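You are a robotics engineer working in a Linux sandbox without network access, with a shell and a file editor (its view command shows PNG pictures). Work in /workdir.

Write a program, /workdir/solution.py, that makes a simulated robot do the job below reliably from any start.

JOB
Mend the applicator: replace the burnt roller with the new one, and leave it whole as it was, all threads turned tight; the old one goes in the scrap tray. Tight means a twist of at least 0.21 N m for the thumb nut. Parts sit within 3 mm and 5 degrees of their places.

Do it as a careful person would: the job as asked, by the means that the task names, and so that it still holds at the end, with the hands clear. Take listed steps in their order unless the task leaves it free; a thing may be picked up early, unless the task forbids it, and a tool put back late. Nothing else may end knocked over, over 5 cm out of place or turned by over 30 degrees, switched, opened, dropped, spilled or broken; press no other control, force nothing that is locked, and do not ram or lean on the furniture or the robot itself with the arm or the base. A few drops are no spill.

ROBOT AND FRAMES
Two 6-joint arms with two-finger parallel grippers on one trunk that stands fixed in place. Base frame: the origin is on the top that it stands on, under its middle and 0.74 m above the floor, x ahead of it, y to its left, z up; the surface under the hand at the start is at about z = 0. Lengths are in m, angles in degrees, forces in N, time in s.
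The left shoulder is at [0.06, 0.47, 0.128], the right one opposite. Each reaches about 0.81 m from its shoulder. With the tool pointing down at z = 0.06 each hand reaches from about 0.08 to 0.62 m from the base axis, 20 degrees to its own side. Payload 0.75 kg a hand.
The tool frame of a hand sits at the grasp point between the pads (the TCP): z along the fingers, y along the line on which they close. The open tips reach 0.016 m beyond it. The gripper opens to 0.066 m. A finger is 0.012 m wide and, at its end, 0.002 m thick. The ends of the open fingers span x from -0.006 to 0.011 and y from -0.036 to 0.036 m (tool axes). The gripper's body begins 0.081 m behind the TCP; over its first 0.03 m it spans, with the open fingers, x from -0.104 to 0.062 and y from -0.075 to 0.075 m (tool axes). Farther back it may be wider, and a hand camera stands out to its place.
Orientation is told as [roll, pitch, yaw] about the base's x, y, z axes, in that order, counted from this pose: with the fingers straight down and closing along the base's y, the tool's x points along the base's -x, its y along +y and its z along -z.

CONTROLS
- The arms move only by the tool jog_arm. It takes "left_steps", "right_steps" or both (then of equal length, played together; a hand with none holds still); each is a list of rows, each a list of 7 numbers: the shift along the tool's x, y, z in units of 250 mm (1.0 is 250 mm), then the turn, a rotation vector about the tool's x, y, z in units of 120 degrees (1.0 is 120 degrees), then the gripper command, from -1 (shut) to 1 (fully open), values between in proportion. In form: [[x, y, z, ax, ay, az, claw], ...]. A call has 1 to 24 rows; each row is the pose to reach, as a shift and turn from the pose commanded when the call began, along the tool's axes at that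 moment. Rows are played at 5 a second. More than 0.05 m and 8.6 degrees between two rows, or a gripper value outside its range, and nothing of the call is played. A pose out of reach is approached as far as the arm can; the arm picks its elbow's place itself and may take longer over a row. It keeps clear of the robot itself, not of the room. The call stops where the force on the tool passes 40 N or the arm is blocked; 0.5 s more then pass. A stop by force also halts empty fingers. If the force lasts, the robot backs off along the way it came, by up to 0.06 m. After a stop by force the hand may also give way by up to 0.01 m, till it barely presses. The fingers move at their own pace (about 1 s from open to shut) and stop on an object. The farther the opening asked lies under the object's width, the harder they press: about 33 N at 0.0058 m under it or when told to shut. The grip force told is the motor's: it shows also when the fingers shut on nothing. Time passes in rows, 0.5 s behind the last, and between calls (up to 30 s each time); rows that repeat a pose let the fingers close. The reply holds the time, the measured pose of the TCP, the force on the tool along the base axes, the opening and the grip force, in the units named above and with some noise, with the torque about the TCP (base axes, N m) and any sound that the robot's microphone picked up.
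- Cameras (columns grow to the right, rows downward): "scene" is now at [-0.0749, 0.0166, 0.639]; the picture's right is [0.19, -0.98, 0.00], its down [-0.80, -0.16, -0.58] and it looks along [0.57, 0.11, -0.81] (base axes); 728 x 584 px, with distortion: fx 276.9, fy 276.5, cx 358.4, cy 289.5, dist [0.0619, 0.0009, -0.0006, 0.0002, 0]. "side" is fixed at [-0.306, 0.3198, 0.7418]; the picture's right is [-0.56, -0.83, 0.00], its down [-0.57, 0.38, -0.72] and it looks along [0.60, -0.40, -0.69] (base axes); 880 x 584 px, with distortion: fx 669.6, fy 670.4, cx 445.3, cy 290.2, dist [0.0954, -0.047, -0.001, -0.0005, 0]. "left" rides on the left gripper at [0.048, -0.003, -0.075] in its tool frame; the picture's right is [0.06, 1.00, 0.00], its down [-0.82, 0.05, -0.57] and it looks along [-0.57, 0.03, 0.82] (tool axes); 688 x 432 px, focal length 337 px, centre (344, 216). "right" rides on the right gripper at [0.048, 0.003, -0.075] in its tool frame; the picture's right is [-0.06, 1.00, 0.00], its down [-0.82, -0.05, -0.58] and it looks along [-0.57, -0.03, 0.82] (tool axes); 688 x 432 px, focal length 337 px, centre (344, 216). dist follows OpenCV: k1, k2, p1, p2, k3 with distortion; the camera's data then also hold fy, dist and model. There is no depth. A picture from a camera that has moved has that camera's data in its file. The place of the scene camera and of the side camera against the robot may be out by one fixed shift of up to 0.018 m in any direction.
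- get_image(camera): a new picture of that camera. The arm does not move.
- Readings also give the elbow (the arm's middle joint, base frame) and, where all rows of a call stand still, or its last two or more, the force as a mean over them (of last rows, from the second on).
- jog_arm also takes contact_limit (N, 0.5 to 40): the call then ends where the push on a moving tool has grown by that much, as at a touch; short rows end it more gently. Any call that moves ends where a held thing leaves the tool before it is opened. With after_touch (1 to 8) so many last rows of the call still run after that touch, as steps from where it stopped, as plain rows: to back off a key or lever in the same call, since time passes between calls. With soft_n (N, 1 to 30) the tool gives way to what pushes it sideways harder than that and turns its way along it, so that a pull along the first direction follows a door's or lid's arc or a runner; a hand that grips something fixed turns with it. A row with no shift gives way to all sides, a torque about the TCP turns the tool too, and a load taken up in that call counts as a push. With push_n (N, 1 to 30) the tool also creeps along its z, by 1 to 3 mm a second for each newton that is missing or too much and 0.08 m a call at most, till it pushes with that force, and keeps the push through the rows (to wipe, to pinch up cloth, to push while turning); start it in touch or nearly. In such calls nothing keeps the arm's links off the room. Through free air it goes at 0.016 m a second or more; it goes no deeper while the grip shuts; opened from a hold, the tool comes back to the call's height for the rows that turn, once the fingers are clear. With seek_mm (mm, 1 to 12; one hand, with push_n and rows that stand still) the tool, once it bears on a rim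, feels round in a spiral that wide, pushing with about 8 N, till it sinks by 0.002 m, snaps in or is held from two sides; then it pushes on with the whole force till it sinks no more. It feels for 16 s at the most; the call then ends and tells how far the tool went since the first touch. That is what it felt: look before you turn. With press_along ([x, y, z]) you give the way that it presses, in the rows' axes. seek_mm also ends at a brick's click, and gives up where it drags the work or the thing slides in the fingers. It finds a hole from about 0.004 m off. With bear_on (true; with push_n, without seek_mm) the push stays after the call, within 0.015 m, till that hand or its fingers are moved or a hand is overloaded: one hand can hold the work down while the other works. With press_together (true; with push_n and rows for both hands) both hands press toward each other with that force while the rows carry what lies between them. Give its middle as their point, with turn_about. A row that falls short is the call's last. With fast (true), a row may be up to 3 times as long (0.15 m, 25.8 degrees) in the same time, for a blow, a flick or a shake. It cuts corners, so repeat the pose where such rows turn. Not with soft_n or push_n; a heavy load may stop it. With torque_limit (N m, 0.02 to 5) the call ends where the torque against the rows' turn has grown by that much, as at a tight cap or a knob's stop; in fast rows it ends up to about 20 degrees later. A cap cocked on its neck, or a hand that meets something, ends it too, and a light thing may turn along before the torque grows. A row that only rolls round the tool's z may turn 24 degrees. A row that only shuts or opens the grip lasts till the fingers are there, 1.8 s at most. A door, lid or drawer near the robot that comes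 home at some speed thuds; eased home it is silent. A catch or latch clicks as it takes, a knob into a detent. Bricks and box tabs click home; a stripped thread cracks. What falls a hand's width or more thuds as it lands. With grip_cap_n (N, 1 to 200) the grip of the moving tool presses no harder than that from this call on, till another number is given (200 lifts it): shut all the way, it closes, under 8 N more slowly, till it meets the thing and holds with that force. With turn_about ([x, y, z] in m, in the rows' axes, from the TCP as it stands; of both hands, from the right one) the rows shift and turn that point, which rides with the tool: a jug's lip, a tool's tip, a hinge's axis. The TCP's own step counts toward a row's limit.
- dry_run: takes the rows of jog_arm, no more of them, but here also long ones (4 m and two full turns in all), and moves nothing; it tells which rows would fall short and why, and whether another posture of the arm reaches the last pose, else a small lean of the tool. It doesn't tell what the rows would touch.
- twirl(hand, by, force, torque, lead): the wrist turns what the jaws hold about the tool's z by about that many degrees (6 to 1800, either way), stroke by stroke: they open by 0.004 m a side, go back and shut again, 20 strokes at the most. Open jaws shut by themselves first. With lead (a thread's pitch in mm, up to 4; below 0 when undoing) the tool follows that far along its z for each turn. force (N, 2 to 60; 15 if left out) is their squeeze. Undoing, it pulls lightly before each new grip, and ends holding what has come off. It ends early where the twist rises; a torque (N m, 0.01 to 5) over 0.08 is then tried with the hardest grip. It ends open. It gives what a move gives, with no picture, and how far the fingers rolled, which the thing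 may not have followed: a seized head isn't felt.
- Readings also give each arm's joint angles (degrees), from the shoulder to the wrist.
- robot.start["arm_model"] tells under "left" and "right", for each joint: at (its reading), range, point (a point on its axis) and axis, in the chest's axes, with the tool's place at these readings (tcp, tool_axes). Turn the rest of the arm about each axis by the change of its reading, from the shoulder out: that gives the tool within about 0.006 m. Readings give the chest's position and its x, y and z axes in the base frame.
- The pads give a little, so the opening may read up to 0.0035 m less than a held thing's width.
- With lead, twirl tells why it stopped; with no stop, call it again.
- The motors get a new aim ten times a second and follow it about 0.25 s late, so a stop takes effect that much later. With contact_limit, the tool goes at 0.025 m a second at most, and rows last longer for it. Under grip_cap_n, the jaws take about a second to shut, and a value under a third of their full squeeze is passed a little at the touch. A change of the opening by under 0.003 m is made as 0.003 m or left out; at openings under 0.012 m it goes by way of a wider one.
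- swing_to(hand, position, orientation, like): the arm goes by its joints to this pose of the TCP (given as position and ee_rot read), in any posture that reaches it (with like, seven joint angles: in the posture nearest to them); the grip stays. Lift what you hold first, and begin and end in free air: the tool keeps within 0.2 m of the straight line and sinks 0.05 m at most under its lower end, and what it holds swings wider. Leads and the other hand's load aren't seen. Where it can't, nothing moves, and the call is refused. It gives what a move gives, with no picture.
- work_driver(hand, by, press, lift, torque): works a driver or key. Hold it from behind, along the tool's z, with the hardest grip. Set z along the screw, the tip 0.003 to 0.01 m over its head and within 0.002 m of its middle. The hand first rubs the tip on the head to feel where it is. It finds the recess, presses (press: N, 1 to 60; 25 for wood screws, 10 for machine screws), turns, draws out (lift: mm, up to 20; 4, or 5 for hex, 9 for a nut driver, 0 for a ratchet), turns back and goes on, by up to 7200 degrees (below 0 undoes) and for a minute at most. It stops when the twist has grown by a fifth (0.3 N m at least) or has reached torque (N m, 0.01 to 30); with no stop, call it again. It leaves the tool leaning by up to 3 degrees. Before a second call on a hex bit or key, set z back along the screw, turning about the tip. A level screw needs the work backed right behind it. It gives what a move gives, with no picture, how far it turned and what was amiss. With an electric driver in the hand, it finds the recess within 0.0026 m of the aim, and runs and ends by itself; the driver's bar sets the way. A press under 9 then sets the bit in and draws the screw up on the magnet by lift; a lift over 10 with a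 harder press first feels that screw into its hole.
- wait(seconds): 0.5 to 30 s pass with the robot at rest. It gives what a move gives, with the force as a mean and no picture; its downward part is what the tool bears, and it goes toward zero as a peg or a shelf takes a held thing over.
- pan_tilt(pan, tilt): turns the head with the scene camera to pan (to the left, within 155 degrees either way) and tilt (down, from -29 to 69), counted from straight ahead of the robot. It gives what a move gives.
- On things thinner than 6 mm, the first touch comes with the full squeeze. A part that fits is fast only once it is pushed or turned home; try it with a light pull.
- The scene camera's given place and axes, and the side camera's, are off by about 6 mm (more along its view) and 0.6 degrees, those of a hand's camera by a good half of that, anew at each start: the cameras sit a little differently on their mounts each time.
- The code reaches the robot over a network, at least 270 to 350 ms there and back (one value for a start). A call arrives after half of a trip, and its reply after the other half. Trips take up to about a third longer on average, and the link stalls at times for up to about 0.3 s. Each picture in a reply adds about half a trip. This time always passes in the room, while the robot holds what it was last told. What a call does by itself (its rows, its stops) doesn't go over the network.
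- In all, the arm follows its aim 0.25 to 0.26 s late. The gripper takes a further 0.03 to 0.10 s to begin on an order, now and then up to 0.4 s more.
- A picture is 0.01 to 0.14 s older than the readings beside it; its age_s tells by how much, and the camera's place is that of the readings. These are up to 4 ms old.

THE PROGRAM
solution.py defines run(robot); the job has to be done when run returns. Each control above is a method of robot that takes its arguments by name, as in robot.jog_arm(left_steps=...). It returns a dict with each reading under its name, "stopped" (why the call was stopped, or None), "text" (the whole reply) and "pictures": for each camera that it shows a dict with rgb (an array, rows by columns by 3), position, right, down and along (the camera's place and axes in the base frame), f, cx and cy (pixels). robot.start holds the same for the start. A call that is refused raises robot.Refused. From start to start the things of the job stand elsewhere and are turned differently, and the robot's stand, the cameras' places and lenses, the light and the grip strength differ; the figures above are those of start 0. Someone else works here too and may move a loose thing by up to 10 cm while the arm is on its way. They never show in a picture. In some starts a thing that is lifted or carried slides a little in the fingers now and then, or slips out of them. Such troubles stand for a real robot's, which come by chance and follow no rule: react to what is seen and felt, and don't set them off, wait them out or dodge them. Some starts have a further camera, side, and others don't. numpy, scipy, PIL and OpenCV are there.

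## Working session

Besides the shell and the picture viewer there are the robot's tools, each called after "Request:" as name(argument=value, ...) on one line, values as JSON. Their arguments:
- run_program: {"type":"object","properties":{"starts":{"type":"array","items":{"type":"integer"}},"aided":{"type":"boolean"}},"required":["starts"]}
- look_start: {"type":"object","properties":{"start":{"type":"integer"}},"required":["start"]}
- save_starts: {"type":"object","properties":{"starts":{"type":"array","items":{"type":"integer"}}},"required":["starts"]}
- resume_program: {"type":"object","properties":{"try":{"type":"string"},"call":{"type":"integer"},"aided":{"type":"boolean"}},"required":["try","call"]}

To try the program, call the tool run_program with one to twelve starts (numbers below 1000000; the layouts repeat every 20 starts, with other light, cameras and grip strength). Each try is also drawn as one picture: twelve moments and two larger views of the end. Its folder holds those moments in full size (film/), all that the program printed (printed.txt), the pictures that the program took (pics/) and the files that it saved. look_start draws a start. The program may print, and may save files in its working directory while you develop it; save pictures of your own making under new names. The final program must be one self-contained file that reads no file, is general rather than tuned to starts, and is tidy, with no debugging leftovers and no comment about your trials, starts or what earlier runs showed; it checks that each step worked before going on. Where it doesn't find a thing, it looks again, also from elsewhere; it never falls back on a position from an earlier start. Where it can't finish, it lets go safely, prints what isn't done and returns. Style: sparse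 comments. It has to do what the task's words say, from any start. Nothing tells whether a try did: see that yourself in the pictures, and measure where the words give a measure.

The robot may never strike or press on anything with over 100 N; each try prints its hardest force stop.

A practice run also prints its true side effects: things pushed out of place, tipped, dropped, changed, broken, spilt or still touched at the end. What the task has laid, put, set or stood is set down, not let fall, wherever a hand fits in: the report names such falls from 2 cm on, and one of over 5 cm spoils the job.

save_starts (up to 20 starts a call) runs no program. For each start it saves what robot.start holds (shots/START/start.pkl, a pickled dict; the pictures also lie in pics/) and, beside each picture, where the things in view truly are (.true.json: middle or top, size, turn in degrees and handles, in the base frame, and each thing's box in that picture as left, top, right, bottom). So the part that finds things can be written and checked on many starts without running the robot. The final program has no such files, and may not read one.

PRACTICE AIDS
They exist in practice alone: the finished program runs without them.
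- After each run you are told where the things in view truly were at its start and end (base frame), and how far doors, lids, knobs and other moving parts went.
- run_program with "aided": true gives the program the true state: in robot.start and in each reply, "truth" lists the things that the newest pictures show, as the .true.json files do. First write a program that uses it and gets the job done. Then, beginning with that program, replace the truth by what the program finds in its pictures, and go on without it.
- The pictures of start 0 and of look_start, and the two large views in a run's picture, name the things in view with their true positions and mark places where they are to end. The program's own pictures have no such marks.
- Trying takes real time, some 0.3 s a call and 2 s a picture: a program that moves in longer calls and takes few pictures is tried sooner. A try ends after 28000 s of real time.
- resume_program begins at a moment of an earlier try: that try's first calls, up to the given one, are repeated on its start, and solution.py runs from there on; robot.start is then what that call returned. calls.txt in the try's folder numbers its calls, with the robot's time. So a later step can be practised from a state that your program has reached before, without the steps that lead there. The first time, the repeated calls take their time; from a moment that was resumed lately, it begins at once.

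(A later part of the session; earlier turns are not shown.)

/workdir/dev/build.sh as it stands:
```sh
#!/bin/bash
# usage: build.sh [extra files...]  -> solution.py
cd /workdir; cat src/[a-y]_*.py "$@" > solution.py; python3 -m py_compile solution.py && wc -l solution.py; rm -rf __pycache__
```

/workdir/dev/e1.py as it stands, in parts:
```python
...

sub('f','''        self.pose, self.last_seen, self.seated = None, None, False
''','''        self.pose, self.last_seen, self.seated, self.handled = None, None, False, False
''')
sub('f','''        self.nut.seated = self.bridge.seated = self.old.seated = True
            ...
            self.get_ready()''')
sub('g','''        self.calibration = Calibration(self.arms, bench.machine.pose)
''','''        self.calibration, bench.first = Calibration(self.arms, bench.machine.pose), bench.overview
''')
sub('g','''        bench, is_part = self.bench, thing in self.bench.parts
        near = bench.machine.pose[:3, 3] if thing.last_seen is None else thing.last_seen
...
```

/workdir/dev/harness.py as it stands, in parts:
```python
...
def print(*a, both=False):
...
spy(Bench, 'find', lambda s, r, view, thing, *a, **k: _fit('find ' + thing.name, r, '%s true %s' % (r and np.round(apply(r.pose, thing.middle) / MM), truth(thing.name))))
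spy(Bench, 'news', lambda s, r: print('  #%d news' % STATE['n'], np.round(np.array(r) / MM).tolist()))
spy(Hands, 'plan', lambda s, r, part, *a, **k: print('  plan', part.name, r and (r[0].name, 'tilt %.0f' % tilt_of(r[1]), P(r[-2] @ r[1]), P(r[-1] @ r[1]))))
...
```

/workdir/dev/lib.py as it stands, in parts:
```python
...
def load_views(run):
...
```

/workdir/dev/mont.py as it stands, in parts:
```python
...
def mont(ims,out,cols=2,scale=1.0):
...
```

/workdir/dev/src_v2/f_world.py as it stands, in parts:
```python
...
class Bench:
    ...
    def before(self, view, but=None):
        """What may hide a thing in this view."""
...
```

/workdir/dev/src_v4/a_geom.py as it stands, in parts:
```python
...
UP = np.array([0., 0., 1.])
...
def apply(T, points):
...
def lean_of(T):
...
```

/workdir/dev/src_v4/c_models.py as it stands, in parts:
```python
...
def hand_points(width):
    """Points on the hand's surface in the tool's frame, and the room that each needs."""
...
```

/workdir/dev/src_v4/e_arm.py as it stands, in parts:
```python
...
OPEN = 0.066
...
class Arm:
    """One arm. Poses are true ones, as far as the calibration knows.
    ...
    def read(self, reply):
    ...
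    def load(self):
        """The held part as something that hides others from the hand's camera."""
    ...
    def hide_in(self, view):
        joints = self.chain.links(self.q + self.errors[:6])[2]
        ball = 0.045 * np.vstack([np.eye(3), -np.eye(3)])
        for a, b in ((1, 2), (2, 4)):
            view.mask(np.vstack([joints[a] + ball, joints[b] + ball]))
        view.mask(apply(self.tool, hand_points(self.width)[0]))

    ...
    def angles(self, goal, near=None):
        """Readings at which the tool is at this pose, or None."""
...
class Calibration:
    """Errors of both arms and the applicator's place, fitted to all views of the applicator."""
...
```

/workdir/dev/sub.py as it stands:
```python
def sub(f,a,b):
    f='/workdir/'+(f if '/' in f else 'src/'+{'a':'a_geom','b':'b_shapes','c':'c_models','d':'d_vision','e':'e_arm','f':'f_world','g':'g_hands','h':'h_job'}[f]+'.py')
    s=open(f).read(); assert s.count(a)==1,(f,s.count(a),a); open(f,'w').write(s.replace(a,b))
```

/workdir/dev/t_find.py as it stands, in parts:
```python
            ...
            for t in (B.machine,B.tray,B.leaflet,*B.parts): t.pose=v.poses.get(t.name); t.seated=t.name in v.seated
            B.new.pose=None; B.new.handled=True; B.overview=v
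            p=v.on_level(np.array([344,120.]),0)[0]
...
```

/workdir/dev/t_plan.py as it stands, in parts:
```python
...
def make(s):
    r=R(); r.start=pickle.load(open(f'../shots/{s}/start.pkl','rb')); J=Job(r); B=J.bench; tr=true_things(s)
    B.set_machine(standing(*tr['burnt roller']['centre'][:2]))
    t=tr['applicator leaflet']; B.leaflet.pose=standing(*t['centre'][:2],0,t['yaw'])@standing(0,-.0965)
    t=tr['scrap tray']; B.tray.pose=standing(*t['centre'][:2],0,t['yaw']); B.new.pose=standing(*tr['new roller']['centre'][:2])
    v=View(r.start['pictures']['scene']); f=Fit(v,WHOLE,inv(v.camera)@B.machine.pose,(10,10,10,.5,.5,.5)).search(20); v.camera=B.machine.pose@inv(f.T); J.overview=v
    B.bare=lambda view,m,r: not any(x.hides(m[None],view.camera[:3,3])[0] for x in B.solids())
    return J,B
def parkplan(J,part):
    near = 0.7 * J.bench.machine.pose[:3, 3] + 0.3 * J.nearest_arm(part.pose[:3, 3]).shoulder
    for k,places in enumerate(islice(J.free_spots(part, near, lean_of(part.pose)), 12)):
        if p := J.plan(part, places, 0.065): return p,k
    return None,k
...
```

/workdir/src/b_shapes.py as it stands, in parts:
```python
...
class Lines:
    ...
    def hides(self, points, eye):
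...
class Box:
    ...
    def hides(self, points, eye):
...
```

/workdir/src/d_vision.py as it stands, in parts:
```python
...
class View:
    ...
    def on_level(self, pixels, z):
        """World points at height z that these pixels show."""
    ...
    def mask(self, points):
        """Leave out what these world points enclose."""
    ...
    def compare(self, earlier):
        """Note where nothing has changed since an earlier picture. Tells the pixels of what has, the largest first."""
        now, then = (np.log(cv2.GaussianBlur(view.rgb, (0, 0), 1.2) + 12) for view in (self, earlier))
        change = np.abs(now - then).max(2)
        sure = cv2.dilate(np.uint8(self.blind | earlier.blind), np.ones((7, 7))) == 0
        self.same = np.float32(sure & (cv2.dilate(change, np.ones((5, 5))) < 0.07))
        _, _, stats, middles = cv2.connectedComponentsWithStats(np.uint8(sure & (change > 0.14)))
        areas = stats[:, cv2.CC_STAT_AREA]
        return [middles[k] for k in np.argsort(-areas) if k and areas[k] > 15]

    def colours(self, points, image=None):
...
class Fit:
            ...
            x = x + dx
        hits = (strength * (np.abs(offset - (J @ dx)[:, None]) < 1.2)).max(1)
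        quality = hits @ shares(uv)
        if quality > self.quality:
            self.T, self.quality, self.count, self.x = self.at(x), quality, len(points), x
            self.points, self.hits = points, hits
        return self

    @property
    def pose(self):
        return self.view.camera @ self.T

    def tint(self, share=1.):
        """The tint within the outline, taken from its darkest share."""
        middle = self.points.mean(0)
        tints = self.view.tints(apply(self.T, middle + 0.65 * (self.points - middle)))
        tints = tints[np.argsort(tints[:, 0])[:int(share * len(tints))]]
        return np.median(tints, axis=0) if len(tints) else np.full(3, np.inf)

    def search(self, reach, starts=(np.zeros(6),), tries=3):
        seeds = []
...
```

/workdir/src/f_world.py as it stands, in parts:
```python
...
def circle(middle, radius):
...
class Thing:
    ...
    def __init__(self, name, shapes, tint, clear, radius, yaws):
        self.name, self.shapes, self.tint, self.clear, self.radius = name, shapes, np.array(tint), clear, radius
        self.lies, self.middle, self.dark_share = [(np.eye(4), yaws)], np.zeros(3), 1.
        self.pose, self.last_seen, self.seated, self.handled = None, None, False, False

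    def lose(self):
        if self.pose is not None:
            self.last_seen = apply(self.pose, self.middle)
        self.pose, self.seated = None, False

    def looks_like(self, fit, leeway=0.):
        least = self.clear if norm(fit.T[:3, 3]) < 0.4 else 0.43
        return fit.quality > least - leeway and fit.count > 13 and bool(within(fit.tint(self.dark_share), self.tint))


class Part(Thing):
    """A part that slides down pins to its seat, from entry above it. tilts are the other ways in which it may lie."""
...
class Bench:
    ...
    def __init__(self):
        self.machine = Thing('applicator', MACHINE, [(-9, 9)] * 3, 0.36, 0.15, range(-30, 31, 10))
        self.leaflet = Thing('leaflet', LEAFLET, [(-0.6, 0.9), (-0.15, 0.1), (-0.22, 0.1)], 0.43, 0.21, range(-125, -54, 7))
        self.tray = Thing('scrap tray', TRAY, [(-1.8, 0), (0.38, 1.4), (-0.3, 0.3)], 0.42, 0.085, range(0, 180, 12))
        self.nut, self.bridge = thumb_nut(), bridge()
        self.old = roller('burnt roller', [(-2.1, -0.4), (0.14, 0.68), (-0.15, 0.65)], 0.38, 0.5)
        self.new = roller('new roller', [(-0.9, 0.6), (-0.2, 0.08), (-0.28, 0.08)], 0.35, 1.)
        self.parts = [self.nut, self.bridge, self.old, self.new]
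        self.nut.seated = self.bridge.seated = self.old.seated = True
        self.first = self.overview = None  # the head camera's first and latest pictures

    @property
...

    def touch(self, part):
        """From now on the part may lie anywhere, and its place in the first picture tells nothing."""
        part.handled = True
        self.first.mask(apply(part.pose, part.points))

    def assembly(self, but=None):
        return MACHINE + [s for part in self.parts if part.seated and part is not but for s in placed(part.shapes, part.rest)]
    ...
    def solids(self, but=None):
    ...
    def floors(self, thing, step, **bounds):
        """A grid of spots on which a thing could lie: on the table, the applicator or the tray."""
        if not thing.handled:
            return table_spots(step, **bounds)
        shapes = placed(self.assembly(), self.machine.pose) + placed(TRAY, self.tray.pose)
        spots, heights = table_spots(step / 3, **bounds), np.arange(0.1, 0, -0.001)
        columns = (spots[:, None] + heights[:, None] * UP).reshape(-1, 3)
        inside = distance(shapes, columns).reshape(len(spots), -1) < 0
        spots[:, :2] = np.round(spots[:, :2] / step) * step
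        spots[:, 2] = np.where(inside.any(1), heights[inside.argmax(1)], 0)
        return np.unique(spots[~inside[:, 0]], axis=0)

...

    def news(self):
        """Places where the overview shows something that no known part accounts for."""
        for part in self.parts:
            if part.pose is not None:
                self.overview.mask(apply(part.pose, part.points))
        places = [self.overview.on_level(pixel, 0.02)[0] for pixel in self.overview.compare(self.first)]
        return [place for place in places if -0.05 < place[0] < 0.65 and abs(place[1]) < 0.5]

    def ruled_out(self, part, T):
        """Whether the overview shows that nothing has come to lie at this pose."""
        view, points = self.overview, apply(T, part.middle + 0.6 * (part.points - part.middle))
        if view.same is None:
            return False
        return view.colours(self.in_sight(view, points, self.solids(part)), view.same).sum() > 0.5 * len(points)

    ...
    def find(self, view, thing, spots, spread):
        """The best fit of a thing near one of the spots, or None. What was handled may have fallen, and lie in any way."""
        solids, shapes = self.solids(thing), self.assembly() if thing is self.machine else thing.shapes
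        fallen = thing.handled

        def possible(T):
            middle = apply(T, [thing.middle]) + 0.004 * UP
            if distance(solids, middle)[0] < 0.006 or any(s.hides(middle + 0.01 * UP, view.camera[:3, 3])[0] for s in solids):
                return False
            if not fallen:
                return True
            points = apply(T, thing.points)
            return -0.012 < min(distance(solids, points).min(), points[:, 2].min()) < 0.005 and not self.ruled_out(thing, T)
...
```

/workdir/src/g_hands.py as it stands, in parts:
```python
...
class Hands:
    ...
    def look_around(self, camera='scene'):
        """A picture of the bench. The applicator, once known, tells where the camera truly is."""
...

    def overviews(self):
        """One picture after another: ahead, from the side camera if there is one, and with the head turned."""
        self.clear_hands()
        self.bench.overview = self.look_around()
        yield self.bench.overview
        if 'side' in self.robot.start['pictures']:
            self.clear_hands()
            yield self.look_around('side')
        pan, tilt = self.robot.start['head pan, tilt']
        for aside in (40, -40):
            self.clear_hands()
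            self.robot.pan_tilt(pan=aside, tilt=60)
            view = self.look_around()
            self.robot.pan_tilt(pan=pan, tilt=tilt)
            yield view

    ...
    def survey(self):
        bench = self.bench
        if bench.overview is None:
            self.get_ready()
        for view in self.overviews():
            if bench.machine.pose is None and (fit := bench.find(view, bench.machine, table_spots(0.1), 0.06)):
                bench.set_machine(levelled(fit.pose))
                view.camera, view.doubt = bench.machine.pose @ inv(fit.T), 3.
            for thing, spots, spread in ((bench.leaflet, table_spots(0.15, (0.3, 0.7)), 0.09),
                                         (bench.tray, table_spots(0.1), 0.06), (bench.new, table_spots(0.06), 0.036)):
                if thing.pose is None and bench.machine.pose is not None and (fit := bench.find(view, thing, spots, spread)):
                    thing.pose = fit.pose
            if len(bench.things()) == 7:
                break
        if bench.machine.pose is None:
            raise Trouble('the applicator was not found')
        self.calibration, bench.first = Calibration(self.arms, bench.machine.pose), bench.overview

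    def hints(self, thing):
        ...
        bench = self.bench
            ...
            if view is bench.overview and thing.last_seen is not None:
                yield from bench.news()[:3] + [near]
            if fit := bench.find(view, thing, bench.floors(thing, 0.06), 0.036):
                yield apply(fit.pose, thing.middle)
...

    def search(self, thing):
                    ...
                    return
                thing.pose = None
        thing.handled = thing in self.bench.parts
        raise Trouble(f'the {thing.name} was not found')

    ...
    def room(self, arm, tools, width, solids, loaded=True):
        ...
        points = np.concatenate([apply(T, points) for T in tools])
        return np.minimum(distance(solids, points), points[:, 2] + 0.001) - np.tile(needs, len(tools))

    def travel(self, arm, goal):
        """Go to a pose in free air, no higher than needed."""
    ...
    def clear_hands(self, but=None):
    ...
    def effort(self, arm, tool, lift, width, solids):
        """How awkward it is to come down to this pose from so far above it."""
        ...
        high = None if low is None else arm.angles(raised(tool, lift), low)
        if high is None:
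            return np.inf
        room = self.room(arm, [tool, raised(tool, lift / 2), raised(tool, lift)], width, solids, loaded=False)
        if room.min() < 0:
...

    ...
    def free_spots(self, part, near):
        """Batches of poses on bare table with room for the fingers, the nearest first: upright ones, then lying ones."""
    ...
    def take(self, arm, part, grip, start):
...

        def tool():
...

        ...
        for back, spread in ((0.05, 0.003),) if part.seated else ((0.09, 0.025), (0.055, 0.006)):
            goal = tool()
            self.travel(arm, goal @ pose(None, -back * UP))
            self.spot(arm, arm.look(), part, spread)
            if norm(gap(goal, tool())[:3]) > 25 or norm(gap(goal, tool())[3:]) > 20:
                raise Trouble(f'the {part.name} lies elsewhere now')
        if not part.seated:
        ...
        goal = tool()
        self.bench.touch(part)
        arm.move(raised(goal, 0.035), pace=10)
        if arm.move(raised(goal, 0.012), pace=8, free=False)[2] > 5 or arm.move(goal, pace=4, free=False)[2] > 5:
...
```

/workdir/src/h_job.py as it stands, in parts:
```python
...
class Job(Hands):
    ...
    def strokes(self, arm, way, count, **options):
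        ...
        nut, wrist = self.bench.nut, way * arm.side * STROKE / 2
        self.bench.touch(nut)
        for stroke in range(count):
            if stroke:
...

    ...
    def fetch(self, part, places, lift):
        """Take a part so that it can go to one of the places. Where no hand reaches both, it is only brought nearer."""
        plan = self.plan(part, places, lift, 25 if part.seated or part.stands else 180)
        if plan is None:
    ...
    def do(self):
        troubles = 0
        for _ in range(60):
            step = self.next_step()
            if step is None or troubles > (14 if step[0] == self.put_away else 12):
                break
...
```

```bash
cd /workdir; awk '/#28[0-9] /{p=1} p' runs/022_start30006/detail.txt | cut -c1-250 | head -48; echo ......; awk '/#40[1-9] /{p=1} p' runs/022_start30006/detail.txt | cut -c1-250 | grep -v "^   #" | head -70;  tail -22 runs/022_start30006/detail.txt | cut -c1-250
```

```text
   #280 right to [276.7 -39.7 65.9 | yaw -90.2 lean 0.4] miss [ 0.8 -0.   4.   0.  -0.1  0.1] F [5.9, 7.1, 13.0] w 34.6
   #281 right to [276.7 -39.7 62.9 | yaw -90.2 lean 0.4] miss [ 0.8 -0.2  6.9  0.2 -0.3  0.1] F [4.0, 5.3, 17.2] w 34.6
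  #281 lower ends -0.1 above
== #281 t=580 let_go right
   #283 right to [277.6 -39.5 120.7 | yaw -90.1 lean 0.3] miss [ 0.3  1.   5.9  0.8 -0.4  0. ] F [-1.0, -1.1, -7.2] w 55.5
  #284 sight right q 0.56 n 523 x [ 0.2 -0.2 -0.5  0.4 -0.   0. ] [275.9 -41.0 -0.2 | yaw -0.0 lean 0.3] [ 0.1  0.3 -0.2  0.3 -0.   0. ]
  #284 on_pins new roller q 0.57 n 184 x [ 0.1  0.3  0.9 -0.4 -0.1 -0. ] [276.1 -41.0 34.7 | yaw -0.0 lean 0.1] [-0.33 -0.06 -0.11] true [0.28, -0.04] z [0.034, 0.086] yaw -134.0 tilt 0
== #284 t=584 mount bridge
== #284 t=584 fetch bridge
  plan bridge ('right', 'tilt 0', '[141.9 -276.0 16.7 | yaw -90.5 lean 0.4]', '[275.9 -82.2 104.6 | yaw -90.0 lean 0.3]')
== #284 t=584 take right bridge
   #286 right to [141.8 -275.4 106.7 | yaw -90.5 lean 0.4] miss [ 0.1  1.5  3.8  0.8 -0.5  0.1] F [4.3, 9.4, 3.3] w 65.5
  #287 spot bridge q 0.90 n 117 x [-0.3  0.8 -0.2 -0.2  0.  -0.1] [141.6 -269.7 -1.5 | yaw -0.6 lean 0.6] [-0.38  0.21  0.59] true [0.145, -0.267] z [0.0, 0.012] yaw -90.0 tilt 0
   #288 right to [141.6 -274.6 71.5 | yaw -90.6 lean 0.6] miss [ 1.3  1.5  2.8  0.4 -0.2 -0.1] F [0.4, 1.4, 6.9] w 65.5
  #289 spot bridge q 0.87 n 145 x [ 0.2 -0.2  0.7 -0.2 -0.   0.1] [141.9 -269.9 -0.9 | yaw -0.5 lean 0.8] [-0.37  0.22  0.6 ] true [0.145, -0.267] z [0.0, 0.012] yaw -90.0 tilt 0
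   #291 right to [141.8 -275.3 52.2 | yaw -90.5 lean 0.8] miss [ 1.1  0.8  1.5  0.6 -0.3 -0.1] F [-1.0, 2.9, 6.3] w 45.4
   #292 right to [141.8 -275.3 29.2 | yaw -90.5 lean 0.8] miss [ 0.2 -0.3  1.7 -0.   0.1 -0.3] F [2.2, 1.6, 7.3] w 45.4
   #293 right to [141.8 -275.3 17.2 | yaw -90.5 lean 0.8] miss [-0.8 -0.5  1.7 -0.   0.1 -0.1] F [2.4, 1.8, 4.9] w 45.4
   #294 right grip w 25.8 F 33.2 at [141.1 -276.6 18.5 | yaw -90.6 lean 1.0]
   #295 jog_arm {} -> stopped in row 9 (right hand): the held thing left the tool; the commanded pose is now the measured one | []
!! #295 Trouble in follow: the bridge slipped from the fingers
Setback: the bridge slipped from the fingers.
== #295 t=605 recover 
   #297 right to [140.3 -275.6 130.0 | yaw -90.5 lean 0.7] miss [-0.5  1.9 -0.2  0.4 -0.1  0.1] F [-0.5, -0.5, -9.4] w 45.2
== #297 t=609 search bridge
   #299 right to [149.9 -280.1 260.0 | yaw -135.0 lean 0.0] miss [-1.5 -0.9  2.   0.2 -0.1  0.3] F [-0.4, 1.1, -9.1] w 45.2
  #300 news [[225.0, 221.0, 20.0], [111.0, -288.0, 20.0], [229.0, -465.0, 20.0], [227.0, 463.0, 20.0], [623.0, -458.0, 20.0]]
== #300 t=613 look_for bridge
   #302 left to [213.6 237.4 190.0 | yaw 123.5 lean 0.0] miss [-1.  -1.7 -5.3  0.7  0.2  0.1] F [-0.2, -1.0, 7.1] w 65.5
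  #303 find bridge: none
== #303 t=618 look_for bridge
   #305 left to [149.9 279.9 260.0 | yaw 135.0 lean 0.0] miss [ 1.3 -1.2 -5.8  0.7  0.4 -0.2] F [1.7, -1.2, -8.6] w 65.5
   #306 right to [106.0 -306.8 190.0 | yaw -105.8 lean 0.0] miss [ 0.5 -1.4 -0.2  0.2  0.  -0.4] F [2.3, 7.9, 6.1] w 65.9
  #307 find bridge q 0.83 n 141 x [ 1.4  1.7 -3.  -0.1 -0.  -1.3] [131.9 -275.8 -3.0 | yaw -16.3 lean 0.1] [ 132. -276.    3.] true [0.135, -0.274] z [0.0, 0.012] yaw -106.0 tilt 0
== #307 t=628 look_for bridge
   #309 right to [125.0 -294.6 100.0 | yaw -110.3 lean 0.0] miss [-0.2 -0.6 -0.1  0.2  0.1 -0. ] F [-1.3, 1.6, 5.9] w 65.9
  #310 find bridge q 0.83 n 153 x [ 0.3  0.7 -2.1  0.  -0.  -1.4] [131.8 -276.0 -2.1 | yaw -16.4 lean 0.0] [ 132. -276.    4.] true [0.135, -0.274] z [0.0, 0.012] yaw -106.0 tilt 0
== #310 t=634 mount bridge
== #310 t=634 fetch bridge
  plan bridge None
== #310 t=634 park bridge
  plan bridge None
  plan bridge None
  plan bridge None
  plan bridge None
  plan bridge None
  plan bridge None
  plan bridge None
......
  #401 find bridge q 0.82 n 153 x [ 0.3  0.8 -2.3  0.   0.  -1.4] [131.8 -276.0 -2.3 | yaw -16.4 lean 0.0] [ 132. -276.    4.] true [0.135, -0.274] z [0.0, 0.012] yaw -106.0 tilt 0
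== #401 t=818 mount bridge
== #401 t=818 fetch bridge
  plan bridge None
== #401 t=818 park bridge
  plan bridge None
  plan bridge None
  plan bridge None
  plan bridge None
  plan bridge None
  plan bridge None
  plan bridge None
  plan bridge None
  plan bridge None
  plan bridge None
  plan bridge None
  plan bridge None
!! #401 Trouble in park: no hand can move the bridge
Setback: no hand can move the bridge.
== #401 t=818 recover 
== #402 t=822 search bridge
  #404 news [[225.0, 222.0, 20.0], [111.0, -288.0, 20.0], [222.0, 453.0, 20.0], [229.0, -467.0, 20.0], [622.0, -448.0, 20.0]]
== #404 t=824 look_for bridge
  #407 find bridge: none
== #407 t=829 look_for bridge
  #411 find bridge q 0.83 n 141 x [ 1.2  1.7 -2.9 -0.1 -0.  -1.4] [131.8 -275.8 -2.9 | yaw -16.4 lean 0.1] [ 132. -276.    3.] true [0.135, -0.274] z [0.0, 0.012] yaw -106.0 tilt 0
== #411 t=838 look_for bridge
  #414 find bridge q 0.83 n 153 x [ 0.3  0.1 -1.7 -0.   0.  -1.4] [132.0 -276.2 -1.7 | yaw -16.4 lean 0.0] [ 132. -276.    4.] true [0.135, -0.274] z [0.0, 0.012] yaw -106.0 tilt 0
== #414 t=844 mount bridge
== #414 t=844 fetch bridge
  plan bridge ('right', 'tilt 0', '[130.4 -281.6 16.3 | yaw -106.4 lean 0.0]', '[275.9 -82.2 104.6 | yaw -90.0 lean 0.3]')
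== #414 t=844 take right bridge
  #417 spot bridge q 0.89 n 122 x [-0.1 -0.4 -0.4 -0.2  0.  -0.1] [131.9 -276.6 -2.1 | yaw -16.5 lean 0.2] [-0.44  0.22  0.59] true [0.135, -0.274] z [0.0, 0.012] yaw -106.0 tilt 0
  #419 spot bridge q 0.87 n 147 x [ 0.1  0.2  0.6 -0.3  0.1  0.1] [132.0 -276.5 -1.5 | yaw -16.4 lean 0.4] [-0.42  0.21  0.6 ] true [0.135, -0.274] z [0.0, 0.012] yaw -106.0 tilt 0
  #426 hold bridge q 0.86 n 277 x [ 0.6 -0.1 -1.   0.  -0.2 -0.7]  in tool [-5.3 -0.  15.6] [ 0.008  0.    -1.   ] true [0.137, -0.277] z [0.058, 0.071] yaw -106.0 tilt 1 is [134.6 -280.2 58.0 | yaw -15.7 lean 0.8]
!! #427 Trouble in follow: the bridge slipped from the fingers
Setback: the bridge slipped from the fingers.
== #427 t=867 recover 
== #429 t=871 search bridge
  #432 news [[225.0, 220.0, 20.0], [168.0, -192.0, 20.0], [229.0, -466.0, 20.0], [223.0, 448.0, 20.0], [110.0, -245.0, 20.0], [625.0, -452.0, 20.0], [89.0, -157.0, 20.0]]
== #432 t=874 look_for bridge
  #435 find bridge: none
== #435 t=879 look_for bridge
  #439 find bridge q 0.84 n 76 x [-1.3  1.  -1.3  0.   0.  -3. ] [145.1 -229.8 -1.3 | yaw -33.0 lean 0.0] [ 145. -230.    5.] true [0.149, -0.227] z [0.0, 0.012] yaw -123.0 tilt 0
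== #439 t=888 look_for bridge
  #442 find bridge q 0.83 n 197 x [ 1.1  3.6 -1.7  0.   0.2 -3. ] [146.1 -229.7 -1.7 | yaw -33.0 lean 0.2] [ 146. -230.    4.] true [0.149, -0.227] z [0.0, 0.012] yaw -123.0 tilt 0
== #442 t=895 mount bridge
== #442 t=895 fetch bridge
  plan bridge ('right', 'tilt 0', '[143.0 -234.4 16.4 | yaw -123.0 lean 0.2]', '[275.9 -82.2 104.6 | yaw -90.0 lean 0.3]')
== #442 t=895 take right bridge
  #445 spot bridge q 0.84 n 122 x [ 0.2 -0.1 -0.7  0.  -0.   0.1] [146.3 -229.7 -2.4 | yaw -32.9 lean 0.1] [-0.44  0.21  0.59] true [0.149, -0.227] z [0.0, 0.012] yaw -123.0 tilt 0
  #447 spot bridge q 0.85 n 148 x [ 0.1 -0.1  0.7 -0.  -0.   0. ] [146.4 -229.9 -1.6 | yaw -32.9 lean 0.1] [-0.47  0.21  0.58] true [0.149, -0.227] z [0.0, 0.012] yaw -123.0 tilt 0
  #454 hold bridge q 0.89 n 299 x [ 0.5 -0.1 -1.2  0.  -0.   0.4]  in tool [-6.2 -0.1 17. ] [-0.002 -0.002 -1.   ] true [0.146, -0.227] z [0.058, 0.07] yaw -123.0 tilt 0 is [143.0 -230.7 57.4 | yaw -33.2 lean 0.4]
  #456 hold bridge q 0.76 n 294 x [ 0.  -0.   0.   0.2 -0.1  0.2]  in tool [-6.3 -0.2 17. ] [ 0.     0.002 -1.   ] true [0.249, -0.079] z [0.13, 0.143] yaw -90.0 tilt 0 is [245.2 -79.6 130.1 | yaw -0.2 lean 0.2]
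  #456 sight right q 0.61 n 253 x [-0.  -0.4  0.3  0.   0.2  0.1] [276.0 -41.3 0.3 | yaw 0.0 lean 0.1] [-0.2 -0.2  0.3  0.   0.1  0.1]
  #479 lower ends 1.6 above
== #479 t=951 let_go right
  #482 sight right q 0.58 n 628 x [ 0.  -0.   0.1 -0.1  0.1 -0.1] [276.2 -41.3 0.1 | yaw -0.1 lean 0.2] [-0.1 -0.2  0.1 -0.1  0.1 -0.1]
  #482 on_pins bridge q 0.84 n 145 x [ 0.   0.1 -0.5 -0.1 -0.   0.5] [276.3 -76.0 86.7 | yaw 0.4 lean 0.2] [-0.41  0.21  0.6 ] true [0.28, -0.075] z [0.087, 0.099] yaw -89.0 tilt 0
== #482 t=955 mount thumb nut
== #482 t=955 fetch thumb nut
  plan thumb nut ('right', 'tilt 0', '[113.4 -150.5 19.1 | yaw -105.6 lean 0.0]', '[276.3 -87.0 127.2 | yaw -90.1 lean 0.2]')
== #482 t=955 take right thumb nut
  #485 spot thumb nut q 0.68 n 74 x [-0.4  0.  -0.2  0.2 -0.  -0. ] [113.0 -150.5 -1.0 | yaw -0.6 lean 0.2] [-1.59 -0.07 -0.15] true [0.115, -0.147] z [0.0, 0.02] yaw 146.0 tilt 0
!! #487 Trouble in spot: the thumb nut is not where it was
Setback: the thumb nut is not where it was.
== #487 t=963 recover 
== #488 t=966 leave 
Not done: the thumb nut is not tightened.
drops {('burnt roller', True): 78}
Setback: the thumb nut is not where it was.
== #487 t=963 recover 
   #488 right to [114.7 -149.3 125.2 | yaw -105.5 lean 0.6] miss [ 1.2 -0.8  1.1  0.1  0.1  0. ] F [-1.6, -1.2, -8.4] w 65.7
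== #488 t=966 leave 
   #489 right to [149.9 -280.1 260.0 | yaw -135.0 lean 0.0] miss [ 1.6 -0.3 -0.9  0.2 -0.1  0.3] F [0.2, 1.1, -7.7] w 65.7
Not done: the thumb nut is not tightened.
drops {('burnt roller', True): 78}
!! #81 Trouble in follow: the thumb nut slipped from the fingers
DROP #196 burnt roller at [276.1 -41.9 131.5 | yaw 104.9 lean 10.0]
!! #197 Trouble in follow: the burnt roller slipped from the fingers
!! #295 Trouble in follow: the bridge slipped from the fingers
!! #310 Trouble in park: no hand can move the bridge
!! #323 Trouble in park: no hand can move the bridge
!! #336 Trouble in park: no hand can move the bridge
!! #349 Trouble in park: no hand can move the bridge
!! #362 Trouble in park: no hand can move the bridge
!! #375 Trouble in park: no hand can move the bridge
!! #388 Trouble in park: no hand can move the bridge
!! #401 Trouble in park: no hand can move the bridge
!! #427 Trouble in follow: the bridge slipped from the fingers
!! #487 Trouble in spot: the thumb nut is not where it was
calls 489 pictures 100 cpu 127 time 968.6
```

```bash
cd /workdir/dev; cat > t_news.py <<'E'
from lib import *
class R: pass
ims=[]
for run in ('022_start40001','022_start40002','022_start30006'):
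    D=pickle.load(open(f'../runs/{run}/log.pkl','rb')); V=[v for v in load_views(run) if v.name=='scene'][:3]
    r=R(); r.start=pickle.load(open(f'../shots/{int(run[-2:])%20}/start.pkl','rb')); arms=[Arm(r,'left'),Arm(r,'right')]
    for v in V:
        last=[x[2] for x in D['log'][:v.n] if 'left_joint angles' in x[2]][-1]
        for a in arms: a.read(last); a.hide_in(v)
    a,b=V[0],V[-1]; c=b.compare(a)
    i=b.rgb[...,::-1].copy(); i[b.blind]*=[1.3,.8,.8]
    i=np.clip(i,0,255).astype(np.uint8)
    for u,w in c: cv2.circle(i,(int(u),int(w)),9,(0,0,255),1)
    ims.append(i)
mont(ims,'/tmp/m.png',2,1.1)
E
python3 t_news.py
```

```text
(no output)
```

View /tmp/m.png

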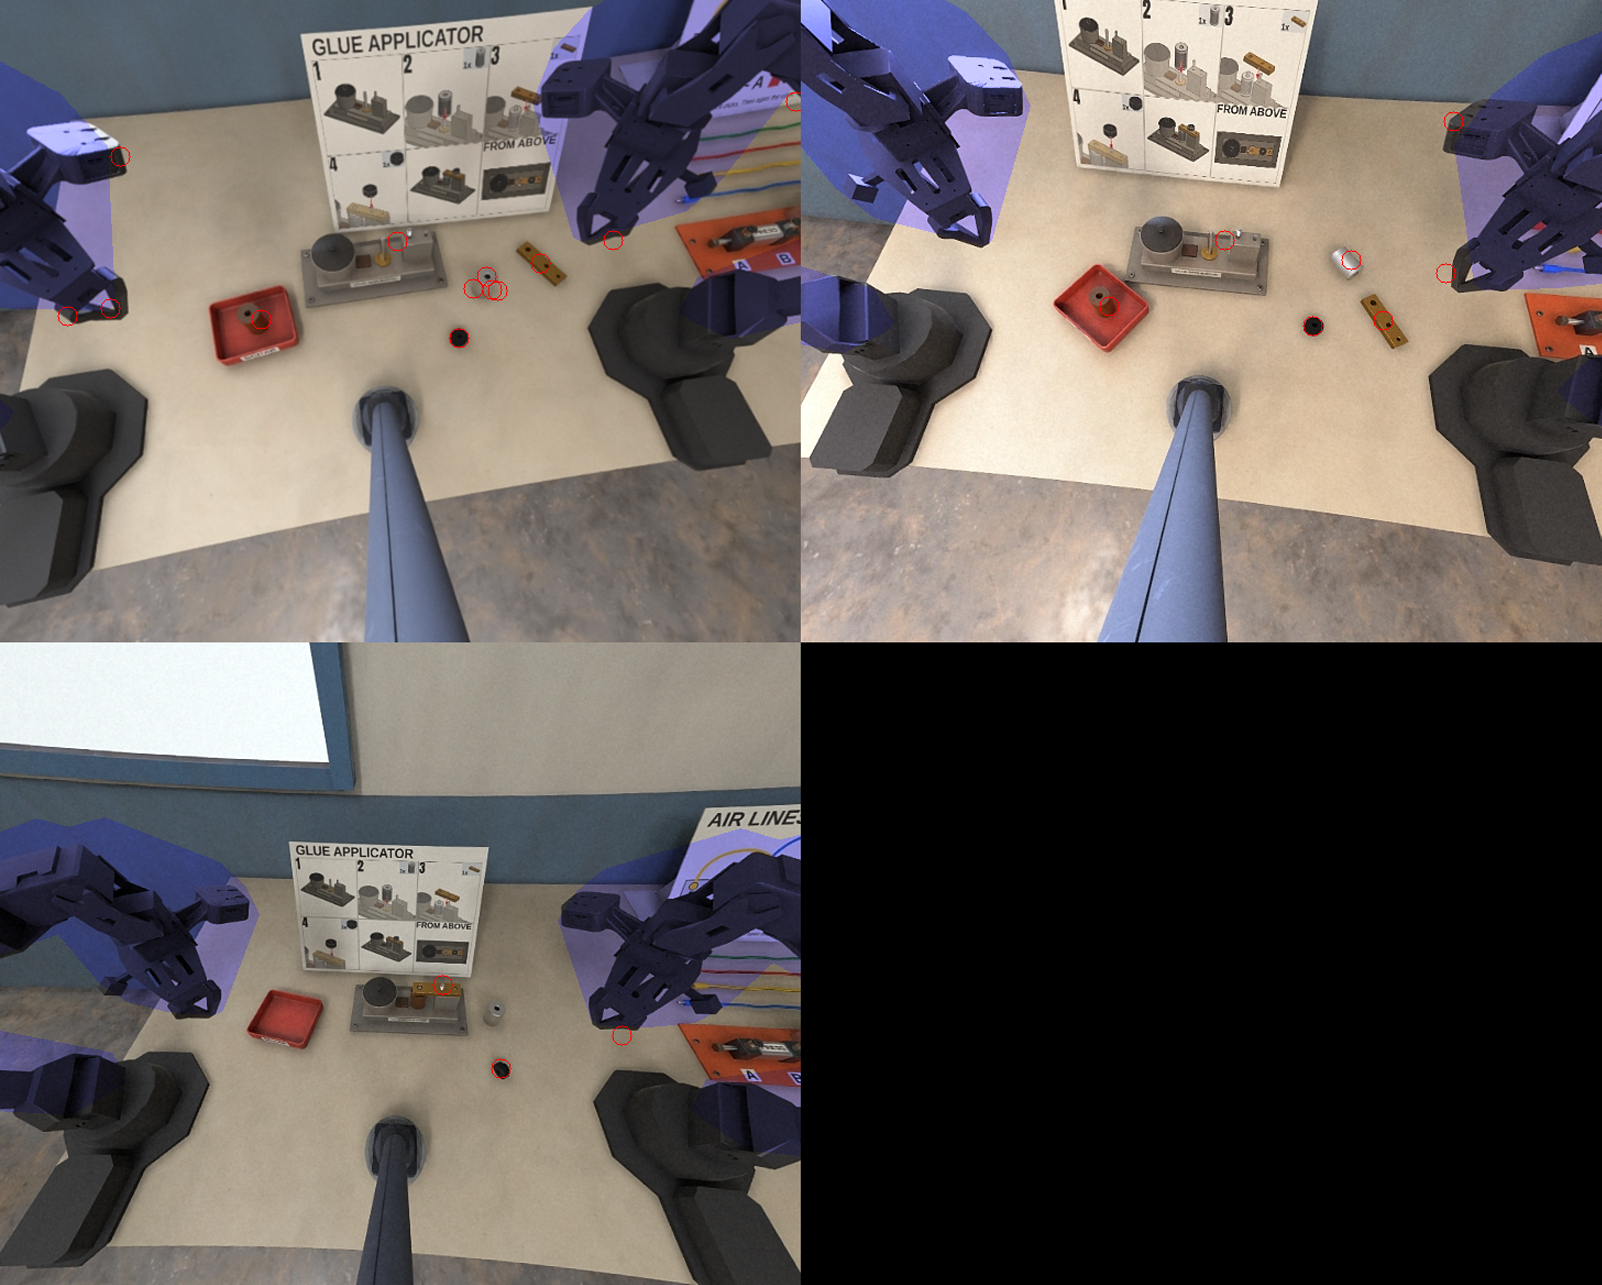

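```bash
cd /workdir/dev; cat > e2.py <<'E'
from sub import sub
sub('e','''        view.mask(apply(self.tool, hand_points(self.width)[0]))''','''        view.mask((apply(self.tool, hand_points(OPEN)[0])[:, None] + ball / 2).reshape(-1, 3))''')
sub('f','''        self.pose, self.last_seen, self.seated, self.handled = None, None, False, False
''','''        self.pose, self.last_seen, self.seated = None, None, False
        self.before = None  # a picture from the head, taken before the thing was last moved
''')
sub('f','''    def looks_like(self, fit, leeway=0.):''','''    @property
    def may_have_fallen(self):
        return False

    def looks_like(self, fit, leeway=0.):''')
sub('f','''    @property
    def rest(self):''','''    def lose(self):
        if self.pose is not None and self.before is not None:
            self.before.mask(apply(self.pose, self.points))
        super().lose()

    @property
    def may_have_fallen(self):
        return self.last_seen is not None

    @property
    def rest(self):''')
sub('f','''        self.first = self.overview = None  # the head camera's first and latest pictures
''','''        self.overview = None  # the head camera's latest picture
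''')
sub('f','''    def touch(self, part):
        """From now on the part may lie anywhere, and its place in the first picture tells nothing."""
        part.handled = True
        self.first.mask(apply(part.pose, part.points))

''','')
sub('f','''        if not thing.handled:
''','''        if not thing.may_have_fallen:
''')
sub('f','''    def news(self):
        """Places where the overview shows something that no known part accounts for."""
        for part in self.parts:
            if part.pose is not None:
                self.overview.mask(apply(part.pose, part.points))
        places = [self.overview.on_level(pixel, 0.02)[0] for pixel in self.overview.compare(self.first)]
''','''    def news(self, thing):
        """Places where something has turned up in the overview since a thing was last moved."""
        if thing.before is None:
            return []
        for part in self.parts:
            if part.pose is not None:
                self.overview.mask(apply(part.pose, part.points))
        places = [self.overview.on_level(pixel, 0.02)[0] for pixel in self.overview.compare(thing.before)]
''')
sub('f','''        if view.same is None:
''','''        if view.same is None or part.before is None:
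''')
sub('f','''or None. What was handled may have fallen, and lie in any way."""''','''or None. Only what has fallen may lie in any way."""''')
sub('f','''        fallen = thing.handled
''','''        fallen = thing.may_have_fallen
''')
sub('d','''Tells the pixels of what has, the largest first."""''','''Tells the pixels of what has."""''')
sub('d','''        areas = stats[:, cv2.CC_STAT_AREA]
        return [middles[k] for k in np.argsort(-areas) if k and areas[k] > 15]
''','''        return middles[1:][stats[1:, cv2.CC_STAT_AREA] > 15]
''')
sub('g','''        self.calibration, bench.first = Calibration(self.arms, bench.machine.pose), bench.overview
''','''        self.calibration = Calibration(self.arms, bench.machine.pose)
        for part in bench.parts:
            part.before = bench.overview
''')
sub('g','''    def overviews(self):
        """One picture after another: ahead, from the side camera if there is one, and with the head turned."""
        self.clear_hands()
        self.bench.overview = self.look_around()
        yield self.bench.overview
''','''    def look_over(self):
        self.clear_hands()
        self.bench.overview = self.look_around()
        return self.bench.overview

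    def overviews(self):
        """One picture after another: ahead, from the side camera if there is one, and with the head turned."""
        yield self.look_over()
''')
sub('g','''                yield from bench.news()[:3] + [near]
''','''                yield from sorted([near, *bench.news(thing)], key=lambda place: norm(place - near) or 0.2)[:5]
''')
sub('g','''        thing.handled = thing in self.bench.parts
''','''        thing.before = None
''')
sub('g','''        self.bench.touch(part)
''','''        part.before = self.bench.overview
''')
sub('h','''        self.bench.touch(nut)
''','')
sub('h','''        plan = self.plan(part, places, lift, 25 if''','''        self.look_over()
        plan = self.plan(part, places, lift, 25 if''')
sub('g','''        if high is None:
            return np.inf
''','''        if high is None or high[2] < 36 or arm.angles(tool @ pose(None, -min(lift, 0.055) * UP), low) is None:
            return np.inf
''')
sub('g','''points[:, 2] + 0.001) -''','''points[:, 2] + 0.004) -''')
sub('g','''            goal = tool()
            self.travel(arm, goal @ pose(None, -back * UP))
''','''            goal = tool()
            if back > 0.06 and self.effort(arm, goal @ pose(None, -back * UP), 0., OPEN, self.bench.solids()) == np.inf:
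                back = 0.055
            self.travel(arm, goal @ pose(None, -back * UP))
''')
sub('h','''troubles > (14 if step[0] == self.put_away else 12)''','''troubles > (18 if step[0] == self.put_away else 15)''')
sub('h','''        for _ in range(60):''','''        for _ in range(80):''')
sub('dev/harness.py','''lambda s, r: print('  #%d news\'''','''lambda s, r, t: print('  #%d news\'''')
sub('dev/t_plan.py','''J.overview=v''','''B.overview=v''')
sub('dev/t_plan.py','''B.bare=lambda view,m,r: not any(x.hides(m[None],view.camera''','''B.bare=lambda m,r: not any(x.hides(m[None],v.camera''')
sub('dev/t_plan.py','''islice(J.free_spots(part, near, lean_of(part.pose)), 12)''','''J.free_spots(part, near)''')
E
python3 e2.py; ./build.sh dev/harness.py; export OMP_NUM_THREADS=1; (python3 t_plan.py $(seq 0 9) > /tmp/a.txt & python3 t_plan.py $(seq 10 19) > /tmp/b.txt; wait); cat /tmp/a.txt /tmp/b.txt; awk '/#8[01] /{p=1} p' ../runs/022_start30006/detail.txt | cut -c1-220 | grep -v "^   #" | head -70
```

```text
1783 solution.py
 0  | r t0 b0 (170 -240) | r t0 b0 (80 -150) | l t10 | r t0 | r t0 | r t0 3s
 1  | r t0 b0 (110 -150) | r t0 b0 (80 -270) | l t10 | r t0 | r t0 | r t0 3s
 2  | r t0 b0 (170 -180) | r t0 b0 (200 -300) | l t0 | r t10 | r t0 | r t0 3s
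 3  | r t0 b0 (80 -240) | r t0 b0 (200 -300) | l t10 | r t0 | r t0 | r t0 3s
 4  | r t0 b0 (170 -180) | r t0 b0 (230 -300) | l t0 | r t10 | r t0 | r t0 3s
 5  | l t0 b0 (170 210) | l t0 b0 (110 120) | l t0 | l t10 | l t0 | l t0 4s
 6  | r t0 b0 (140 -210) | r t0 b0 (230 -330) | l t10 | r t0 | r t0 | r t0 3s
 7  | r t0 b0 (170 -210) | r t0 b0 (260 -330) | l t0 | r t0 | r t0 | r t0 4s
 8  | r t0 b0 (110 -180) | r t0 b0 (260 -330) | l t10 | r t0 | r t0 | r t0 3s
 9  | r t0 b0 (140 -240) | r t0 b0 (260 -300) | l t10 | l t10 | r t0 | r t0 4s
10  | r t0 b0 (170 -180) | r t0 b0 (290 -270) | l t0 | l t10 | r t0 | r t0 4s
11  | r t0 b0 (140 -240) | r t0 b0 (230 -330) | l t10 | r t0 | r t0 | r t0 3s
12  | r t0 b0 (170 -240) | r t0 b0 (290 -300) | l t10 | r t0 | r t0 | r t0 3s
13  | r t0 b0 (170 -240) | r t0 b0 (290 -300) | l t10 | r t0 | r t0 | r t0 4s
14  | r t0 b0 (140 -210) | r t0 b0 (320 -360) | l t10 | r t0 | r t0 | r t0 3s
15  | r t0 b0 (230 -210) | r t0 b0 (350 -270) | l t10 | r t10 | r t0 | r t0 4s
16  | r t0 b0 (200 -180) | r t0 b0 (260 -300) | l t10 | r t10 | r t0 | r t0 4s
17  | r t0 b0 (170 -180) | r t0 b0 (290 -270) | l t0 | l t10 | r t0 | r t0 4s
18  | r t0 b0 (170 -240) | r t0 b0 (80 -150) | l t10 | r t0 | r t0 | r t0 3s
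19  | r t0 b0 (170 -240) | r t0 b0 (80 -150) | l t10 | r t0 | r t0 | r t0 3s
  #80 hold thumb nut q 0.67 n 113 x [ 0.5  0.1 -0.6 -0.1  0.2 -0. ]  in tool [-0.2  0.1 19.3] [-0.002  0.    -1.   ] true [0.28, -0.087] z [0.132, 0.152] yaw 19.0 tilt 0 is [271.4 -85.6 132.4 | yaw 90.6 lean 0.2]
== #80 t=192 set_down right
!! #81 Trouble in follow: the thumb nut slipped from the fingers
Setback: the thumb nut slipped from the fingers.
== #81 t=196 recover 
== #83 t=200 search thumb nut
  #86 news [[55.0, -63.0, 20.0], [225.0, -462.0, 20.0], [623.0, -450.0, 20.0]]
== #86 t=204 look_for thumb nut
  #89 find thumb nut q 0.62 n 88 x [ 0.2  0.4 -0.   0.1  0.   0. ] [59.8 -69.2 20.0 | yaw -180.0 lean 179.9] [ 60. -69.  10.] true [0.067, -0.064] z [0.0, 0.02] yaw 88.0 tilt 180
== #89 t=210 look_for thumb nut
  #92 find thumb nut q 0.71 n 128 x [ 0.2  0.7 -1.   0.  -0.   0. ] [60.5 -68.1 19.0 | yaw -180.0 lean 180.0] [ 60. -68.   9.] true [0.067, -0.064] z [0.0, 0.02] yaw 88.0 tilt 180
== #92 t=217 park thumb nut
  plan thumb nut None
  plan thumb nut None
  plan thumb nut None
  plan thumb nut None
  plan thumb nut None
  plan thumb nut None
  plan thumb nut None
  plan thumb nut None
  plan thumb nut None
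  plan thumb nut None
  plan thumb nut None
  plan thumb nut None
  plan thumb nut ('right', 'tilt 130', '[60.5 -74.3 17.7 | yaw -90.0 lean 50.0]', '[144.4 -217.6 21.2 | yaw 120.0 lean 40.0]')
== #92 t=217 take right thumb nut
  #95 spot thumb nut q 0.75 n 115 x [-1.4 -0.8 -2.4 -0.   0.  -0. ] [59.1 -68.9 16.5 | yaw 180.0 lean 180.0] [-2.   -0.04 -0.11] true [0.067, -0.064] z [0.0, 0.02] yaw 88.0 tilt 180
  #97 spot thumb nut q 0.72 n 141 x [ 4.1  0.7  0.4 -0.1 -0.1 -0. ] [63.1 -68.1 16.9 | yaw 180.0 lean 179.9] [-2.   -0.05 -0.1 ] true [0.067, -0.064] z [0.0, 0.02] yaw 88.0 tilt 180
  #104 hold thumb nut q 0.77 n 190 x [-0.4  0.1 -0.9 -0.  -0.1  0. ]  in tool [-5.4  0.1  2.8] [ 0.766 -0.002  0.643] true [0.068, -0.065] z [0.061, 0.081] yaw 88.0 tilt 180 is [62.5 -68.4 78.5 | yaw -89.9 lean 0.4]
== #104 t=242 set_down right
  #107 hold thumb nut q 0.75 n 188 x [ 0.1 -0.   0.   0.   0.4 -0. ]  in tool [-5.4  0.   2.9] [ 0.77  -0.002  0.637] true [0.147, -0.209] z [0.062, 0.095] yaw -156.0 tilt 90 is [147.1 -218.9 77.8 | yaw 167.7 lean 89.8]
  #107 floor (35, np.float64(0.9444444444444444))
  #114 lower ends 0.8 above
== #114 t=262 let_go right
== #116 t=266 search thumb nut
  #119 news [[138.0, -203.0, 20.0], [225.0, -462.0, 20.0], [624.0, -456.0, 20.0]]
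== #119 t=272 look_for thumb nut
  #122 find thumb nut q 0.74 n 84 x [ 0.2 -0.8 -0.9  0.1  0.   1.1] [144.9 -216.2 14.1 | yaw 121.1 lean 89.9] [ 140. -208.   14.] true [0.147, -0.207] z [-0.003, 0.035] yaw -150.0 tilt 90
== #122 t=277 look_for thumb nut
  #125 find thumb nut q 0.66 n 121 x [-0.3 -0.5  0.5  0.1  0.   0.5] [146.0 -217.0 15.5 | yaw 120.4 lean 89.9] [ 141. -208.   15.] true [0.147, -0.207] z [-0.003, 0.035] yaw -150.0 tilt 90
== #125 t=284 park thumb nut
  plan thumb nut ('right', 'tilt 50', '[135.2 -198.5 20.2 | yaw -59.5 lean 39.9]', '[113.3 -153.3 21.5 | yaw -45.0 lean 50.0]')
== #125 t=284 take right thumb nut
  #129 spot thumb nut q 0.77 n 89 x [ 0.3 -0.5 -0.5 -0.3 -0.2 -0.2] [146.3 -217.5 15.0 | yaw -59.7 lean 90.3] [-1.53 -0.02 -0.06] true [0.147, -0.207] z [-0.003, 0.035] yaw -150.0 tilt 90
  #131 spot thumb nut q 0.76 n 112 x [ 0.   0.2  0.2 -0.3 -0.1 -0.1] [146.3 -217.3 15.2 | yaw -59.8 lean 90.5] [-1.59 -0.02 -0.1 ] true [0.147, -0.207] z [-0.003, 0.035] yaw -150.0 tilt 90
  #138 hold thumb nut q 0.87 n 148 x [ 0.2 -0.  -0.5  0.  -0.   0. ]  in tool [12.2 -0.  17.8] [-0.769 -0.002 -0.639] true [0.145, -0.209] z [0.057, 0.095] yaw -150.0 tilt 90 is [143.7 -219.2 75.8 | yaw -68.8 lean 89.3]
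== #138 t=313 set_down right
  #141 hold thumb nut q 0.83 n 144 x [ 0.   0.1 -0.   0.  -0.2 -0. ]  in tool [12.1  0.  17.8] [-0.767 -0.001 -0.641] true [0.115, -0.151] z [0.066, 0.086] yaw 145.0 tilt 1 is [109.7 -152.9 65.7 | yaw 134.6 lean 0.6]
  #141 floor (0, np.float64(0.0))
  #148 lower ends 0.2 above
== #148 t=331 let_go right
== #150 t=335 search thumb nut
  #153 news [[107.0, -145.0, 20.0], [226.0, -461.0, 20.0], [622.0, -445.0, 20.0]]
== #153 t=342 look_for thumb nut
  #156 find thumb nut q 0.74 n 57 x [ 0.3  0.7 -0.7  0.1 -0.   0. ] [108.6 -149.3 -0.7 | yaw 0.0 lean 0.1] [ 109. -149.    9.] true [0.115, -0.147] z [0.0, 0.02] yaw 146.0 tilt 0
== #156 t=347 look_for thumb nut
  #159 find thumb nut q 0.76 n 77 x [ 0.4  0.3 -0.9  0.   0.   0. ] [109.5 -149.5 -0.9 | yaw 0.0 lean 0.0] [ 110. -149.    9.] true [0.115, -0.147] z [0.0, 0.02] yaw 146.0 tilt 0
== #159 t=355 park bridge
  plan bridge ('right', 'tilt 0', '[271.4 -58.3 104.4 | yaw -89.4 lean 0.3]', '[140.0 -255.2 18.0 | yaw -90.0 lean 0.0]')
== #159 t=355 take right bridge
  #162 sight right q 0.72 n 501 x [ 0.2 -0.3 -0.2  0.1  0.1 -0. ] [270.8 -38.8 -0.1 | yaw 0.5 lean 0.1] [ 0.  -0.1 -0.1  0.1  0.1 -0. ]
  #168 hold bridge q 0.88 n 176 x [-0.5  0.   0.5  0.  -0.1  0. ]  in tool [16.3  0.  17.8] [-0.    -0.006 -1.   ] true [0.279, -0.076] z [0.129, 0.142] yaw -90.0 tilt 1 is [270.1 -73.7 128.8 | yaw 0.5 lean 0.5]
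== #168 t=374 set_down right
  #170 hold bridge q 0.89 n 176 x [ 0.2 -0.  -0.1 -0.   0.1 -0.1]  in tool [16.4 -0.  17.7] [-0.002 -0.007 -1.   ] true [0.144, -0.268] z [0.066, 0.078] yaw -90.0 tilt 0 is [139.1 -269.8 64.5 | yaw 0.6 lean 0.2]
  #170 floor (31, np.float64(0.90625))
  #178 lower ends -0.6 above
== #178 t=390 let_go right
  #181 spot bridge q 0.89 n 126 x [-0.8  0.9 -1.3 -0.4 -0.   0.1] [139.2 -269.2 -1.3 | yaw 0.1 lean 0.4] [-0.41  0.21  0.59] true [0.145, -0.267] z [0.0, 0.012] yaw -90.0 tilt 0
== #181 t=394 scrap 
== #181 t=394 fetch burnt roller
```

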